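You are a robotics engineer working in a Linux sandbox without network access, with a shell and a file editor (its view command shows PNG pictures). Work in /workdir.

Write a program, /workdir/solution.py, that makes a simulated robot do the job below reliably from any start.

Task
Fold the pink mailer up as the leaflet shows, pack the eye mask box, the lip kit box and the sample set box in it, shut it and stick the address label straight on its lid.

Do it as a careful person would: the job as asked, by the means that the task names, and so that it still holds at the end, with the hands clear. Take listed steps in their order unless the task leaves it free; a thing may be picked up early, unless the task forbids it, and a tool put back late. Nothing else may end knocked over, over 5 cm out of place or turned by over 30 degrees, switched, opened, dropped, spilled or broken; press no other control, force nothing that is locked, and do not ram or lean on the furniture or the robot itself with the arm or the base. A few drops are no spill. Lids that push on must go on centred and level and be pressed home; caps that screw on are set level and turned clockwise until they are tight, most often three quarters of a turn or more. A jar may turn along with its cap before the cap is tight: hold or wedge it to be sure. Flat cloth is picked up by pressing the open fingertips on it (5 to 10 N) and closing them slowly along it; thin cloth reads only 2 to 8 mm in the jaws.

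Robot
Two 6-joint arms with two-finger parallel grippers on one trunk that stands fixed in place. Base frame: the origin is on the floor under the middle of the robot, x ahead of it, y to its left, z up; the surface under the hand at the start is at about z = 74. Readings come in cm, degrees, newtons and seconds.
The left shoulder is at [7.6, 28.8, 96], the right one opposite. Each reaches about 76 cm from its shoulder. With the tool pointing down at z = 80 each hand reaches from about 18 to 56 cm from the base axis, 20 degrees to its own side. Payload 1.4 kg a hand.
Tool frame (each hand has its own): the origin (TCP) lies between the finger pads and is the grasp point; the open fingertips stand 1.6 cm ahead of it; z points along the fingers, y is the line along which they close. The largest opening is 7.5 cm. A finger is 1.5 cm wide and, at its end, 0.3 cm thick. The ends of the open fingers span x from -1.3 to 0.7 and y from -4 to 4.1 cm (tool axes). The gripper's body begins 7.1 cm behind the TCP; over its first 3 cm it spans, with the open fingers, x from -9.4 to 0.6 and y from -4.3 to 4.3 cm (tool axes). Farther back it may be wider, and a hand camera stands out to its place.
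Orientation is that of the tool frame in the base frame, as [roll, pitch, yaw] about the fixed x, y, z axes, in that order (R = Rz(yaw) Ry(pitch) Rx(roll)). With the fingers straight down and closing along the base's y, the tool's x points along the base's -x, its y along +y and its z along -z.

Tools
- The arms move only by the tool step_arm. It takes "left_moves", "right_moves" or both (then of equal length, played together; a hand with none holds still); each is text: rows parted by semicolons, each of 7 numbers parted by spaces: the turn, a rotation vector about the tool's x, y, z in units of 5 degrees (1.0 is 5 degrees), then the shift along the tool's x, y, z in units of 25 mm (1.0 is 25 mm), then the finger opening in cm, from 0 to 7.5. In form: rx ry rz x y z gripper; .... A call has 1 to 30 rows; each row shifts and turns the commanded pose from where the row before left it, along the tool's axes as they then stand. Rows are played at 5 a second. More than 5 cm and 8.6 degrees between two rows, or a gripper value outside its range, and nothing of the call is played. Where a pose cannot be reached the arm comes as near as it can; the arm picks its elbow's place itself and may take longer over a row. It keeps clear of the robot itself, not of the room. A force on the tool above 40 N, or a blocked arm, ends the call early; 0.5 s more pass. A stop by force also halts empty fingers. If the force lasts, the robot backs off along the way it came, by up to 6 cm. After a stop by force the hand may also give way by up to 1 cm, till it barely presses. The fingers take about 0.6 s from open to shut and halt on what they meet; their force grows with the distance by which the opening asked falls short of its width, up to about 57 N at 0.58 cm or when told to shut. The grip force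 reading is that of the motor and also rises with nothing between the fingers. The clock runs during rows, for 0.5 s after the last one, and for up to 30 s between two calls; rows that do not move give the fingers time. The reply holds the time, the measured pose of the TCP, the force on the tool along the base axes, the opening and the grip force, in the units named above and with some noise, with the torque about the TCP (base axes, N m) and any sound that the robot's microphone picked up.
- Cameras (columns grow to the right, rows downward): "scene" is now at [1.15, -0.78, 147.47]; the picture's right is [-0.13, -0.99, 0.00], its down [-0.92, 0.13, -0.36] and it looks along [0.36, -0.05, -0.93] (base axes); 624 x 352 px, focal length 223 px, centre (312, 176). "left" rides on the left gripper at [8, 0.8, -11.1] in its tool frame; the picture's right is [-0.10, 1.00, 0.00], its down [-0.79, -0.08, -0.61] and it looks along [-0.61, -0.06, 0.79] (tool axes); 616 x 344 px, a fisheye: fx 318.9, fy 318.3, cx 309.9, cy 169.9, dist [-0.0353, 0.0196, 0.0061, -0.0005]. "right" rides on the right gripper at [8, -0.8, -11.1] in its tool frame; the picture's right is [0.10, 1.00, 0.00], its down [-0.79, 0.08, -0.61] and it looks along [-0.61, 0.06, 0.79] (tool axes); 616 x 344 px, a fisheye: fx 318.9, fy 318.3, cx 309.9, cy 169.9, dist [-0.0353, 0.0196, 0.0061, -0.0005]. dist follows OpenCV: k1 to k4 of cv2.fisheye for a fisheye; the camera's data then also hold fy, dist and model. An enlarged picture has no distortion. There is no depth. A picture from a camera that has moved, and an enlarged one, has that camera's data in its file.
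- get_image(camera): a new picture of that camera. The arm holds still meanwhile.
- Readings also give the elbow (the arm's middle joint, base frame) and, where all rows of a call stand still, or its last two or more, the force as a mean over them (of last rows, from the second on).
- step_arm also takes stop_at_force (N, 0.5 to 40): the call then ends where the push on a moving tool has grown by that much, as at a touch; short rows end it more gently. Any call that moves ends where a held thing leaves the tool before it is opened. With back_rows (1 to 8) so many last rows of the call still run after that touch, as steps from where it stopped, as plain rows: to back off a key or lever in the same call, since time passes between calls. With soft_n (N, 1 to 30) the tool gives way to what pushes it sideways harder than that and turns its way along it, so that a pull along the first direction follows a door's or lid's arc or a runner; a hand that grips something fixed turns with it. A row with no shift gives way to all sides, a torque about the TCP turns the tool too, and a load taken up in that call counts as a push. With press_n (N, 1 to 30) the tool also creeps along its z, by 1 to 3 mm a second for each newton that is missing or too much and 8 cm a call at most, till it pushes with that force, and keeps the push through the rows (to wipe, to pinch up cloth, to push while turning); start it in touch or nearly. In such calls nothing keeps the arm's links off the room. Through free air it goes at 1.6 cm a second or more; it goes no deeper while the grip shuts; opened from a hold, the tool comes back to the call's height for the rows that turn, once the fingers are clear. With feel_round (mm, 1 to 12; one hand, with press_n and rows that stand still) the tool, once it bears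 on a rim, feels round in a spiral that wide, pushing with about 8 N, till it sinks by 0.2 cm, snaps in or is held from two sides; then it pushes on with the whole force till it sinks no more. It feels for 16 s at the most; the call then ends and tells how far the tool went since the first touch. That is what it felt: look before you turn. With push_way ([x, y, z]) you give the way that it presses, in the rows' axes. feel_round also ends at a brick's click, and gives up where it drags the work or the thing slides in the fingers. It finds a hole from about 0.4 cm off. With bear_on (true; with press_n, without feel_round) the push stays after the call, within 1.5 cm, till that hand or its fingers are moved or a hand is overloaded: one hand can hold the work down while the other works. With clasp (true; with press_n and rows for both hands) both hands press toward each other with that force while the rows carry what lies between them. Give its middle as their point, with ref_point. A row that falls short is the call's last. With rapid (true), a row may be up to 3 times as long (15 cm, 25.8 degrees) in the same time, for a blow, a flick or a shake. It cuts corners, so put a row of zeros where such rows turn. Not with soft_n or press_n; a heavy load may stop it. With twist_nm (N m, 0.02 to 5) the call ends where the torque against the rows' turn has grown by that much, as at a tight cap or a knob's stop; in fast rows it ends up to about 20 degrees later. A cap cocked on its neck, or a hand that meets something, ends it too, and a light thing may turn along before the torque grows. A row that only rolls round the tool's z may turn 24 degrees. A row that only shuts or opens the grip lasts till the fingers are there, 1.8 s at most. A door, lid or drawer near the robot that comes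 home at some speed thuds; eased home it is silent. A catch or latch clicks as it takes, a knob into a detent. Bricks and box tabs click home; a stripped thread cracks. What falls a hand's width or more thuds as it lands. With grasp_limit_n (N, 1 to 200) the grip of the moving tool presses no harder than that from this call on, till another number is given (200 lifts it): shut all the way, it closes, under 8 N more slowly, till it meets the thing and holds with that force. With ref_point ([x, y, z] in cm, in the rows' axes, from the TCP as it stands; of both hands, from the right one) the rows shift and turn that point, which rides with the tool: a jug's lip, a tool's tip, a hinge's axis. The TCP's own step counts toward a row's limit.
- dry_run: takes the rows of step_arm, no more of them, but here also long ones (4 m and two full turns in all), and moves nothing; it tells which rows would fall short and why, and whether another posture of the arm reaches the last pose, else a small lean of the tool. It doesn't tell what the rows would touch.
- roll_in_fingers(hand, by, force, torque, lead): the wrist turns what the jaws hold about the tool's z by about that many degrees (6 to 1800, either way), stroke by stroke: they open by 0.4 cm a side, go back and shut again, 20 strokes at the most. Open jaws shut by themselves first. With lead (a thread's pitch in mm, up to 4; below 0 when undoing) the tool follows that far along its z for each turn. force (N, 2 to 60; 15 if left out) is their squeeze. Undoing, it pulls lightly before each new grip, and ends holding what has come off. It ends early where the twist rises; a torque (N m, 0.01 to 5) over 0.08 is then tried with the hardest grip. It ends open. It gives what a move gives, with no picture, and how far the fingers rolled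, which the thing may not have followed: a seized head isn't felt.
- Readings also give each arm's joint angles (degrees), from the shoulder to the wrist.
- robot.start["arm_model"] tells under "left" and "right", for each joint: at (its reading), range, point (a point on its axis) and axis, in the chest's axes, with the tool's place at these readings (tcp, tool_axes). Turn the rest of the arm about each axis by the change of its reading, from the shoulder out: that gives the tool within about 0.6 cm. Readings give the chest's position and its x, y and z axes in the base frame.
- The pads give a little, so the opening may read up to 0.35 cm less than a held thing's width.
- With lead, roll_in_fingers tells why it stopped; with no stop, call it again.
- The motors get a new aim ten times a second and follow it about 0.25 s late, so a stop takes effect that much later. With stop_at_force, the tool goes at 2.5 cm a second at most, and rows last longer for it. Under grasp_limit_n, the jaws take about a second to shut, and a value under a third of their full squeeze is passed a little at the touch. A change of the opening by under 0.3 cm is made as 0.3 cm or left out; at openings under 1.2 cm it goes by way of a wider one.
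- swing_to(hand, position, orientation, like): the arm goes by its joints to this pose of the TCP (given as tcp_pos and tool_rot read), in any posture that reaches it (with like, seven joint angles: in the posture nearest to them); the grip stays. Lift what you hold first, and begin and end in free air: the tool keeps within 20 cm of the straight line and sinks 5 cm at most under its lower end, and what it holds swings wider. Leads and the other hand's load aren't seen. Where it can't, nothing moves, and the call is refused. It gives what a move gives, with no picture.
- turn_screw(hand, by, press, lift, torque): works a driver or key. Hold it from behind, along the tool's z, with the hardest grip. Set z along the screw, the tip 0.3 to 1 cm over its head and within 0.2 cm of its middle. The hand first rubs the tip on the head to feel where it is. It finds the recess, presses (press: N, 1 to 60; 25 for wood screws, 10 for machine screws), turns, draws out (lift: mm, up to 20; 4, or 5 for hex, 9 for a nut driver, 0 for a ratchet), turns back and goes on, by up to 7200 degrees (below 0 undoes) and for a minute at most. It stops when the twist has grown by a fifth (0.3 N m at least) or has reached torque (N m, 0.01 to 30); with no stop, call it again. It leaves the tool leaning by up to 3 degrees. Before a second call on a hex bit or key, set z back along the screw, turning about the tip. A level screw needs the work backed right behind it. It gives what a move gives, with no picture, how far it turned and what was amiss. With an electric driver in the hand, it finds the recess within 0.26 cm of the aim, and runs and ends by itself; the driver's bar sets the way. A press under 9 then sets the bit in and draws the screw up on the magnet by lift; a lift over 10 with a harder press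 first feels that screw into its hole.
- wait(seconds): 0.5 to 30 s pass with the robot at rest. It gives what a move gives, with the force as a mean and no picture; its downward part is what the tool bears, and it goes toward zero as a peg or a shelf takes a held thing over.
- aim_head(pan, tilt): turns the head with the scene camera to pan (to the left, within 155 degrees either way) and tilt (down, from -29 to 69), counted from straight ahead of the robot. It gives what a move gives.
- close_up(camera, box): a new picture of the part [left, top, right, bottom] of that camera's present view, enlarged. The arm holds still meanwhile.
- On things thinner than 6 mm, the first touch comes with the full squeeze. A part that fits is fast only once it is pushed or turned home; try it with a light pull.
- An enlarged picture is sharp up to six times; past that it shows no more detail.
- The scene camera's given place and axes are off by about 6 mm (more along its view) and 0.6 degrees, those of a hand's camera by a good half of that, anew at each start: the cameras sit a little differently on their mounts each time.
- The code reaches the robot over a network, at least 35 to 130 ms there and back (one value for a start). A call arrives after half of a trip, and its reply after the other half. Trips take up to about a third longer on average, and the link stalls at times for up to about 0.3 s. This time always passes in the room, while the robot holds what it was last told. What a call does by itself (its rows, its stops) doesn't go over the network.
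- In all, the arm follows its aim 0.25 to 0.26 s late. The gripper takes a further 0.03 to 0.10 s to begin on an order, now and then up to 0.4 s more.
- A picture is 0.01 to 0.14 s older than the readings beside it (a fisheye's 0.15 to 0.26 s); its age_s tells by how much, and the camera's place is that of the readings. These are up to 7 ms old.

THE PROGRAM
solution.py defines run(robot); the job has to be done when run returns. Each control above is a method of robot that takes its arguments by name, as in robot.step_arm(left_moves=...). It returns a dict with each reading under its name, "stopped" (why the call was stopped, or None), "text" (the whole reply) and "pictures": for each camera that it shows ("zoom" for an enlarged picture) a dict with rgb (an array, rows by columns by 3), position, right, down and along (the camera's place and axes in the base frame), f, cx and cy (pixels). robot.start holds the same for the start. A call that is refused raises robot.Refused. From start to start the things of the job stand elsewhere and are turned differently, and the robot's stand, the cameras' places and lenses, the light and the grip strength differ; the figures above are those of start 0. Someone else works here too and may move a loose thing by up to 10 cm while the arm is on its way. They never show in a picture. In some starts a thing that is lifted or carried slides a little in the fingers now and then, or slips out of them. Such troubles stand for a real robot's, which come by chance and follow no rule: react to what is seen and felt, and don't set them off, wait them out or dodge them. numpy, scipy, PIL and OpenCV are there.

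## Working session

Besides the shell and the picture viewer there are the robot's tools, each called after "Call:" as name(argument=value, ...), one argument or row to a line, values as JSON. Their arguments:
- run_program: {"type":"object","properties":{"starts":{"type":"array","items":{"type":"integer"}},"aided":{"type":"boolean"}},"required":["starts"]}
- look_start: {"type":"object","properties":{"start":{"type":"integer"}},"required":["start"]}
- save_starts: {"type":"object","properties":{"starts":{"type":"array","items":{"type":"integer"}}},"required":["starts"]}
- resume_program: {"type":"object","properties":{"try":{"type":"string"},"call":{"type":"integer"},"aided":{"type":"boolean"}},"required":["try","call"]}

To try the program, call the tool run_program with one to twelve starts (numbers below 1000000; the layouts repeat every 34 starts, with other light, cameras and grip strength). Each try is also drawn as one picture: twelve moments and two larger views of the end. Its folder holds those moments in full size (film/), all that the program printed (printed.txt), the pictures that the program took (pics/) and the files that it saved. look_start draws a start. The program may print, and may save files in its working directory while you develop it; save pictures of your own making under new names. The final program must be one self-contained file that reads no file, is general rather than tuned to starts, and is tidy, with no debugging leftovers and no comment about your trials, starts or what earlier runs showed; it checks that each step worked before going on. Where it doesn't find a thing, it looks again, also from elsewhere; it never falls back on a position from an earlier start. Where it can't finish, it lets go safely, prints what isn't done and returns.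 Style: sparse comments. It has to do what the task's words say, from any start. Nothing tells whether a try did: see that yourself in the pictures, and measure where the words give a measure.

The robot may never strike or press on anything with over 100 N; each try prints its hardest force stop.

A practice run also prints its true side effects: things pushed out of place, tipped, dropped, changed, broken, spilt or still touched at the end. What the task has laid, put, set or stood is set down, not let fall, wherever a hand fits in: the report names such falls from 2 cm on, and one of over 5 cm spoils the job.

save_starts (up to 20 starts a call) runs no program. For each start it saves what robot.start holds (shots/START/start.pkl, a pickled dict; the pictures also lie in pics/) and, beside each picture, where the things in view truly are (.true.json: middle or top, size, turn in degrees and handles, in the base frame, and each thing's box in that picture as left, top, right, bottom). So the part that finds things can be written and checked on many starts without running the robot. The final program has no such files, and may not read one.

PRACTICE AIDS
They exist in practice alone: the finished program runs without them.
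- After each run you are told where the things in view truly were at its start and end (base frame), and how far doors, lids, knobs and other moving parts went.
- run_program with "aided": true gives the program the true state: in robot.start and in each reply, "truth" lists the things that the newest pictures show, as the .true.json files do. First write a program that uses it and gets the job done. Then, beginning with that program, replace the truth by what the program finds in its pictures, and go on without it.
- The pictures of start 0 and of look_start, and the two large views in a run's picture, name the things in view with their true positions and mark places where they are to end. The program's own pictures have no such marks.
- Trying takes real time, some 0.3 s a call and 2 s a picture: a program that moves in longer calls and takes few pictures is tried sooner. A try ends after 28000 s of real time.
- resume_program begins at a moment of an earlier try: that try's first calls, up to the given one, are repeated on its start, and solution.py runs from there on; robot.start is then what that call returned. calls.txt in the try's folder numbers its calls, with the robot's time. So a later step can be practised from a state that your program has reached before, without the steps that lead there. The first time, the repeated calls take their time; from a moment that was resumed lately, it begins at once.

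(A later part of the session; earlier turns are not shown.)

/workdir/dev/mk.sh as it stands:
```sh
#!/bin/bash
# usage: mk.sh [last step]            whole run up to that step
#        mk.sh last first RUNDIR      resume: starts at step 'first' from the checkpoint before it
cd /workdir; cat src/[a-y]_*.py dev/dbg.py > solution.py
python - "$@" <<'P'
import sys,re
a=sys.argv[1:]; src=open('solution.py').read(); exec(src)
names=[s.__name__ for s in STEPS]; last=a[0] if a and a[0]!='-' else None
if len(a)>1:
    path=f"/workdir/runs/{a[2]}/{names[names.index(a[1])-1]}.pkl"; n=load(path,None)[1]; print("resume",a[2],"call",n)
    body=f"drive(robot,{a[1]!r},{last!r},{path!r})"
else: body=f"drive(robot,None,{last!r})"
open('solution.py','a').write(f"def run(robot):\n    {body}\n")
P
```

```bash
cd /workdir && cat src/f_job.py src/j_lid.py src/z_run.py
```

```text
class Job:
    """The robot and what it knows of the things on the table."""

    def __init__(self, robot):
        self.rig = Rig(robot)
        self.rig.obstacles = self.obstacles
        self.left, self.right = self.rig.left, self.rig.right
        self.m = self.table = self.label = None
        self.wall, self.leaflet, self.cartons = [], [], {}
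        self.shift, self.left_y, self.overlap = np.zeros(2), 0.0, 0.45

    def fixtures(self):
        return self.wall + self.leaflet + (self.label.blocks if self.label else [])

    def things(self):
        return self.fixtures() + [carton.block for carton in self.cartons.values()]

    def obstacles(self):
        return self.things() + (self.m.blocks() if self.m else [])

    def arm(self, side):
        """The arm on that side of the mailer; +1 is its right."""
        return self.right if side > 0 else self.left

    def place(self, x, y, yaw):
        """The mailer at a working place, shifted clear of the things around."""
        return Mailer.lying(*(self.shift + (x, y)), yaw, self.m.angles)

    def park(self, *arms):
        self.rig.move({arm: [arm.rest] for arm in arms})

    def spread_arms(self):
        self.rig.move({arm: [at(V(4, 58 * arm.side, 98), ori(95 * arm.side)).freely()]
                       for arm in (self.left, self.right)})

    def views(self, centre, half):
        """Ever new views of a place: enlarged, past the spread arms, with the head turned, and from the hands."""
        rig = self.rig
        yield rig.scene_view(centre, half)
        self.spread_arms()
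        yield rig.scene_view(centre, half)
        for pan in (25, -25, 0):
            rig.call("aim_head", pan=pan, tilt=62)
            yield rig.scene_view()
        arm = self.left if centre[1] > 0 else self.right
        for offset in ((0, 0), (-8, 12), (-8, -12)):
            spot = V(min(centre[0], 42), centre[1], TABLE + 26) + (*offset, 0)
            pose = at(spot, ori(bearing(spot - arm.points[0]), 20))
            if arm.rate([pose], self.obstacles()) > 2:
                rig.go(arm, pose.freely(), pose)
                yield rig.hand_view(arm)

    def find(self, name, finder, centre, half, enough=0.6):
        for view in self.views(centre, half):
            thing, score = finder(view)
            print("   find", name, round(score, 2))  #D
            if score > enough:
                return thing
        raise Failed(f"the {name} was not found")

    def look(self, free=None, arm=None, shift=1.0, spin=3.0, lift=0.0, half=32):
        """Fit the mailer and its free creases {name: spread} to new pictures; returns how far it has strayed."""
        known, middle = self.m, self.m.rim().mean(0)
        views = [self.rig.scene_view(middle, half)] + ([self.rig.hand_view(arm)] if arm else [])
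        fit = fit_creases(views, known, shift, spin, free or {}, lift)
        if fit.share < 0.45:
            views[0] = self.rig.scene_view(middle, 45)
            other = fit_creases(views, Silhouette(views[0], known).best_place(known), 1.5, 4.0, free or {}, lift)
            fit = other if other.count > 1.25 * fit.count else fit
        self.m = fit.mailer
        seen(self, views, fit, known, free)  #D
        return np.linalg.norm(self.m.centre - known.centre) + abs(wrap(self.m.yaw - known.yaw)) / 6


def map_room(job, view):
    job.table = table = find_table(view)
    job.wall = [Block(table.centre + V(table.half[0] + 5, 0, 30), np.eye(3), V(5, 100, 40))]
    leaflet, share = find_leaflet(view, table)
    if share > 0.5:
        foot = leaflet.centre - 13.3 * Z + 2 * unit(leaflet.R[:, 1] * (1, 1, 0))
        job.leaflet = [leaflet, Block(foot, rz(bearing(leaflet.R[:, 0])), V(21, 9.7, 0.5))]


def calibration_views(job, arm):
    """Pictures of the flat blank from several postures of the arm."""
    m, views = job.m, []
    spots = sorted((m(u, v) for u, v in ((0, 0), (0, 6), (0, 12), (0, 18), (10, 0), (-10, 0))),
                   key=lambda p: np.linalg.norm(p[:2] - (45, 0)))
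    for heading, tilt, roll, height in ((15, 10, 0, 15), (75, 12, 0, 10), (45, 30, 55, 9)):
        R = ori(-arm.side * heading, tilt, -arm.side * roll)
        sight = R @ unit(V(-7.4, 0, 12.7))
        poses = (at(p + sight * height / sight[2], R, 7.5) for p in spots)
        pose = next((pose for pose in poses if arm.rate([pose], job.things(), arm.other.aim) > 0.5), None)
        if pose:
            job.rig.go(arm, pose.freely(), pose)
            views.append(job.rig.hand_view(arm))
    job.park(arm)
    return views


def recast(job, view):
    """Correct the places that were found before the scene camera was calibrated."""
    things = [job.label, *job.cartons.values()]
    pixels = [view.px(thing.centre) for thing in things]
    view.place()
    job.label, *cartons = (thing._replace(centre=view.on_level(px, thing.centre[2]))
                           for thing, px in zip(things, pixels))
    job.cartons = {carton.name: carton for carton in cartons}
    map_room(job, view)


def survey(job):
    """Find everything on the table and calibrate the arms and the cameras against the flat blank."""
    rig = job.rig
    job.spread_arms()
    rig.call("aim_head", pan=0, tilt=62)
    whole = rig.scene_view()
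    map_room(job, whole)
    job.label = job.find("address label", find_label, V(34, 42, TABLE + Label.HEIGHT), 42)
    for name in Carton.KINDS:
        locate_carton(job, name)
    job.m = job.find("mailer", find_blank, V(40, 5, TABLE), 60)
    for _ in range(3):
        job.look(shift=1.5, spin=4.0, half=42)
        views = [rig.scene_view(), rig.scene_view(job.m(0, 7), 42)]
        priors = {None: (np.zeros(6), np.diag(rig.HEAD_SPREAD ** -2.0))}
        for arm in (job.right, job.left):
            own = calibration_views(job, arm)
            priors[arm] = calibrate_camera(arm, own)
            views += own
        # All pictures must show the blank at one place.
        if job.look(half=42) < 0.6:
            fit = fit_mailer(views, job.m, priors=priors)
            print("   calibrated", round(fit.share, 2), len(views), job.left.error[:6], job.right.error[:6])  #D
            if fit.share > 0.4:
                job.m = fit.mailer
                recast(job, whole)
                return
        rig.head_error, job.left.error, job.right.error = np.zeros(6), *np.zeros((2, len(Arm.SPREAD)))
        job.spread_arms()
    raise Failed("the cameras do not agree on the mailer's place")


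WING_PINCH = {1: (5.0, 2.6, 12), -1: (6.8, 3.6, 30)}


def lid_pose(m, side, height, depth, lean, grip, off=0.0):
    """Fingers in the lid's plane, coming from that side and leaning towards its crease."""
    R, (c, s) = m.frame("lid"), cs(lean)
    point = m.on("lid", side * (8.18 - depth), 12.19 + height, CARD / 2 + off)
    return at(point, tool(R @ V(-side * c, -s, 0), side * R[:, 2]), grip)


def wing_pinch(m, side, grip=0):
    return lid_pose(m, side, *WING_PINCH[side], grip, 0.35)


def wing_way(m, side):
    """Poses in which one finger pushes a wing right round, while the other passes behind the lid."""
    pinch, name = wing_pinch(m, side, 1.8), "wing" + "LR"[side > 0]

    def tip(angle, grip=7.5, radius=3.8):
        bent = m.bent(**{name: angle})
        push = np.interp(angle, (-20, 20, 120, 155), (0, 2, 2, 0)) * bent.frame(name)[:, 2]
        return at(bent.on(name, side * (8.18 + radius), 12.69 + WING_PINCH[side][0], -0.3), pinch.R, grip, side, push)

    return [tip(-40).back(5).freely(), *map(tip, range(-40, 141, 20)), tip(155, 7.5, 4.0), tip(160, 2.4, 3.8), pinch]


def tuck_pose(m, lid, tuck, grip=None):
    """The left hand astride the tuck flap's crease, one fingertip on the lid and one on the flap."""
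    m, (c, s) = m.bent(lid=lid, tuck=tuck), cs(20)
    a, b = m.on("lid", -3, 19.64, 0), m.on("tuck", -3, 27.64, 0)
    R = tool(c * np.cross(m.R[:, 0], unit(b - a)) + s * m.R[:, 0], a - b)
    return at(a, R, grip or np.linalg.norm(b - a), 1)


def hold_lid(job):
    rig, arm = job.rig, job.right
    for _ in range(3):
        wide = lid_pose(job.m, 1, 7, 2.6, 30, 5, -0.3)
        rig.go(arm, wide.back(11).freely(), wide.back(7))
        if job.look(dict(back=1, lid=3, wingL=4, wingR=6, tuck=2)) > 2.5:
            continue
        rig.go(arm, lid_pose(job.m, 1, 7, 2.6, 30, 5, -0.3), lid_pose(job.m, 1, 7, 2.6, 30, 2.5))
        if rig.grip(arm, 0) > PINCHED:
            return
        release(job, arm, opening=5, back=11)
    raise Failed("the lid was missed")


def fold_wing(job, side):
    """Fold a wing of the lid and pinch it flat, while the other hand holds the lid."""
    rig, arm, name = job.rig, job.arm(side), "wing" + "LR"[side > 0]
    rig.go(arm.other, arm.other.goal.pushing(-6 * Z))
    for _ in range(3):
        way = wing_way(job.m, side)
        rig.go(arm, *way[:2])
        rig.go(arm, *way[2:], speed=1.5)
        rig.grip(arm, 0, 30)
        print("   wing", side, arm.opening)  #D
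        peek(job, arm, "pinched")  #D
        if arm.opening > DOUBLE:
            job.m = job.m.bent(**{name: 170})
            return
        release(job, arm, opening=4, back=8)
        job.m = job.m.bent(**{name: 40})
        job.look({"lid": 3, name: 20})
    raise Failed("a wing of the lid could not be folded")


def fold_wings(job):
    """Crease both wings; ends with the right one pinched against the lid."""
    def room(m):
        least = min(job.arm(side).rate(wing_way(m, side)[:3], job.fixtures()) for side in (-1, 1))
        return min(least, 2.5) - apart(m, job.m) / 10

    hold_lid(job)
    places = [Mailer.lying(x, y, yaw, job.m.angles)
              for x in (36, 37.5, 39) for y in (0, 2, 4) for yaw in (-91, -87, -83)]
    place = max([job.m, *places], key=room)
    print("   plan wings", place.t[:2], round(place.yaw), round(room(place), 1))  #D
    if place is not job.m:
        carry_box(job, job.right, *place.t[:2], place.yaw, dict(lid=3), 0)
    fold_wing(job, -1)
    release(job, job.right, opening=4, back=10)
    fold_wing(job, 1)
    job.rig.call("wait", seconds=2)
    release(job, job.left, opening=4, back=9)
    job.m = job.m.bent(wingL=103)
    job.park(job.left)


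def lower_lid(job):
    """Fold the tuck flap with the left hand and lower the lid by its wing till the flap is behind the front wall."""
    rig, left, right = job.rig, job.left, job.right
    job.look(dict(lid=5, tuck=2 + job.m["tuck"] / 8, wingL=8), half=24)
    lid = job.m["lid"] + 2
    m, (along, behind, _) = job.m.bent(lid=lid), job.m.R.T
    astride, hold = tuck_pose(m, lid, 118), right.goal.pushing(-behind - 2 * Z)

    def tip(angle, force=2.4, grip=7.5):
        bent = m.bent(tuck=angle)
        point = bent.on("tuck", -3, 23.64 + np.interp(angle, (50, 114), (4.8, 4.0)), -0.1)
        R = turn(along * np.interp(angle, (0, 90), (-25, 0))) @ astride.R
        return at(point, R, grip, -1, force * bent.frame("tuck")[:, 2])

    def lowered(angle):
        hinge = m.on("lid", 0, 12.19)
        return hold.carried(Block(hinge, np.eye(3), None), Block(hinge, turn(along * (angle - lid)), None))

    rig.go(left, tip(-30, 0).back(5).freely(), tip(-30, 0))
    rig.go(left, tip(-10, 0), *map(tip, range(0, 46, 15)), speed=1)
    rig.move({left: [*map(tip, range(60, 106, 15)), tip(114, 2.4, astride.grip + 0.6)], right: [hold]}, speed=1)
    rig.go(left, astride.pushing(1.5 * behind), speed=1)
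    peek(job, left, "astride")  #D
    rig.move({left: [tuck_pose(m, angle, 118).pushing(1.5 * behind) for angle in (56, 61, 66, 68)],
              right: [lowered(angle) for angle in (57, 63, 69, 73)]}, speed=0.5, spin=3, together=True)
    peek(job, left, "low")  #D
    job.m = m.bent(lid=69, tuck=100)
    rig.go(left, left.goal.back(3), left.goal.back(6), left.rest, speed=1.5)
    peek(job, right, "in")  #D
    job.look(dict(lid=4), half=24)
    if shows_front_rim(job):
        return True
    rig.go(right, *[lowered(angle) for angle in (66, 59, lid)], speed=1, spin=4)
    job.m = job.m.bent(lid=lid - 2, tuck=64)
    return False


def shows_front_rim(job):
    """Whether the cut top edge of the front wall is in sight, so that the tuck flap does not lie over it."""
    m = job.m
    view = job.rig.scene_view(m(0, -3, 6), 20)
    rim = np.array([[m(u, v - 5.9, 6.37) for u in np.r_[-6:-1.9:0.25, 2:6.1:0.25]] for v in np.linspace(-0.6, 0.6, 9)])
    share = view.sample(Silhouette(view, m).dashes, view.px(rim)).mean(1).max()
    print("   rim", NCALL[0], round(share, 2), brief(truth(job.rig.reply)))  #D
    return share > 0.3


def lid_press(m, angle, force=0.0):
    """The left hand with one fingertip on the lid by its crease and the other nearer its front."""
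    m, (c, s) = m.bent(lid=angle), cs(30)
    a, b, inward = m.on("lid", -4, 13.6, 0), m.on("lid", -2.3, 20.2, 0), m.frame("lid")[:, 2]
    R = tool(c * inward + s * np.cross(inward, unit(a - b)), a - b)
    return at(a, R, np.linalg.norm(a - b), 1, force * unit(inward - Z))


def lid_is_shut(job):
    """Whether the right hand's camera shows no card just above the walls."""
    rig, m = job.rig, job.m
    pose = looking_at(m(0, -2, 7), side_tool(m, 1, 55, 0), 28)
    rig.go(job.right, pose.freely(), pose)
    view = rig.hand_view(job.right)
    m = fit_mailer([view], m, 0.5, 1.5).mailer
    above = m.t + np.mgrid[-7.5:0:0.5, -4.5:-2:0.5, 8:9.1:0.5].reshape(3, -1).T @ m.R.T
    above = above[m.first_hit(view.eye, above - 0.6 * Z)[0] < 0]
    share = (view.sample(view.red, view.px(above)[None]) > 0.25).mean() if len(above) else 0
    print("   lid", NCALL[0], len(above), round(share, 2), brief(truth(job.rig.reply)))  #D
    job.park(job.right)
    return share < 0.5


def tuck_in(job):
    """Lower the lid with its wings and tuck flap inside the walls, and press it shut."""
    rig, left, right, first = job.rig, job.left, job.right, job.m
    m = Mailer.lying(42, 7, -76, first.angles)
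    rig.go(right, *[wing_pinch(first.towards(m, t), 1).moved(0.8 * Z) for t in (0, 0.5, 1)],
           *[wing_pinch(m.bent(lid=a), 1) for a in (0, 10, 20, 30, 40, 52)], speed=1.5, spin=5)
    job.m = m.bent(lid=49)
    if not any(lower_lid(job) for _ in range(3)):
        raise Failed("the tuck flap did not go in")
    m, hold = job.m, lid_press(job.m, 66)
    rig.go(left, hold.back(6).freely(), hold.back(1), lid_press(m, 66, 8), speed=1)
    peek(job, left, "held")  #D
    loose = right.goal.moved(-0.6 * right.goal.R[:, 1]).opened(1.9)
    rig.go(right, *[loose] * 3, loose.back(5), speed=0.8)
    peek(job, left, "free")  #D
    job.park(right)
    for seconds in (3, 20):
        rig.go(left, *[lid_press(m, angle, 8) for angle in range(int(job.m["lid"]) + 3, 97, 3)], speed=0.7, spin=3)
        peek(job, left, "pressed")  #D
        rig.call("wait", seconds=seconds)
        rig.go(left, lid_press(m, 90).back(1.5), lid_press(m, 90).back(7), left.rest, speed=2)
        job.m = m.bent(lid=90, tuck=90, wingL=100, wingR=100)
        job.look(shift=2, spin=6, half=24)
        if lid_is_shut(job) and shows_front_rim(job):
            return
        m = job.m = job.m.bent(lid=68)
        rig.go(left, lid_press(m, 68).back(6).freely(), lid_press(m, 68), speed=1)
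    raise Failed("the lid did not stay shut")


def let_go(job):
    """Lower a shut hand till it touches, then open both hands and take them out of the way."""
    trouble = (Failed, job.rig.robot.Refused)
    for arm in (job.left, job.right):
        with suppress(*trouble):
            if arm.grip < PINCHED:
                job.rig.go(arm, arm.pose.opened(0).moved((TABLE + 1 - arm.tip()[2]) * Z), speed=0.5, stop_at_force=10)
        with suppress(*trouble):
            release(job, arm, opening=min(arm.opening + 2.5, 7.5))
        with suppress(*trouble):
            job.park(arm)


def run(robot):
    job = Job(robot)
    to_do = {
        "fold the mailer": (survey, choose_places, clear_cartons, fetch_blank, crease_back_wall, raise_front_wall,
                            clamp_walls, left_side, right_side),
        "pack the boxes": (pack,),
        "shut the lid": (fold_wings, tuck_in),
        "stick on the label": (stick_label,),
    }
    try:
        for name in list(to_do):
            for step in to_do[name]:
                step(job)
            del to_do[name]
    except (Failed, robot.Refused) as reason:
        let_go(job)
        print(f"Stopped: {reason}. Not done: {', '.join(to_do)}.")
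    else:
        print("The mailer is folded, packed, shut and labelled.")
```

```bash
cd /workdir && dev/mk.sh && tail -5 solution.py && python -m pyflakes solution.py | head
```

```text
        P=p+V((0.6,k*o.opening/2,-3),(0.6,k*o.opening/2,1.6),(-0.5,k*o.opening/2,1.6),(-3.9,k*o.opening/2,-2))@R.T
        cv2.polylines(im,[np.round(v.px(P)*8).astype(np.int32)],False,(0,255,255),1,cv2.LINE_AA,3)
    cv2.imwrite(f"fit{NCALL[0]:03d}.jpg",im); return v
def run(robot):
    drive(robot,None,None)
python3.13: No module named pyflakes
```

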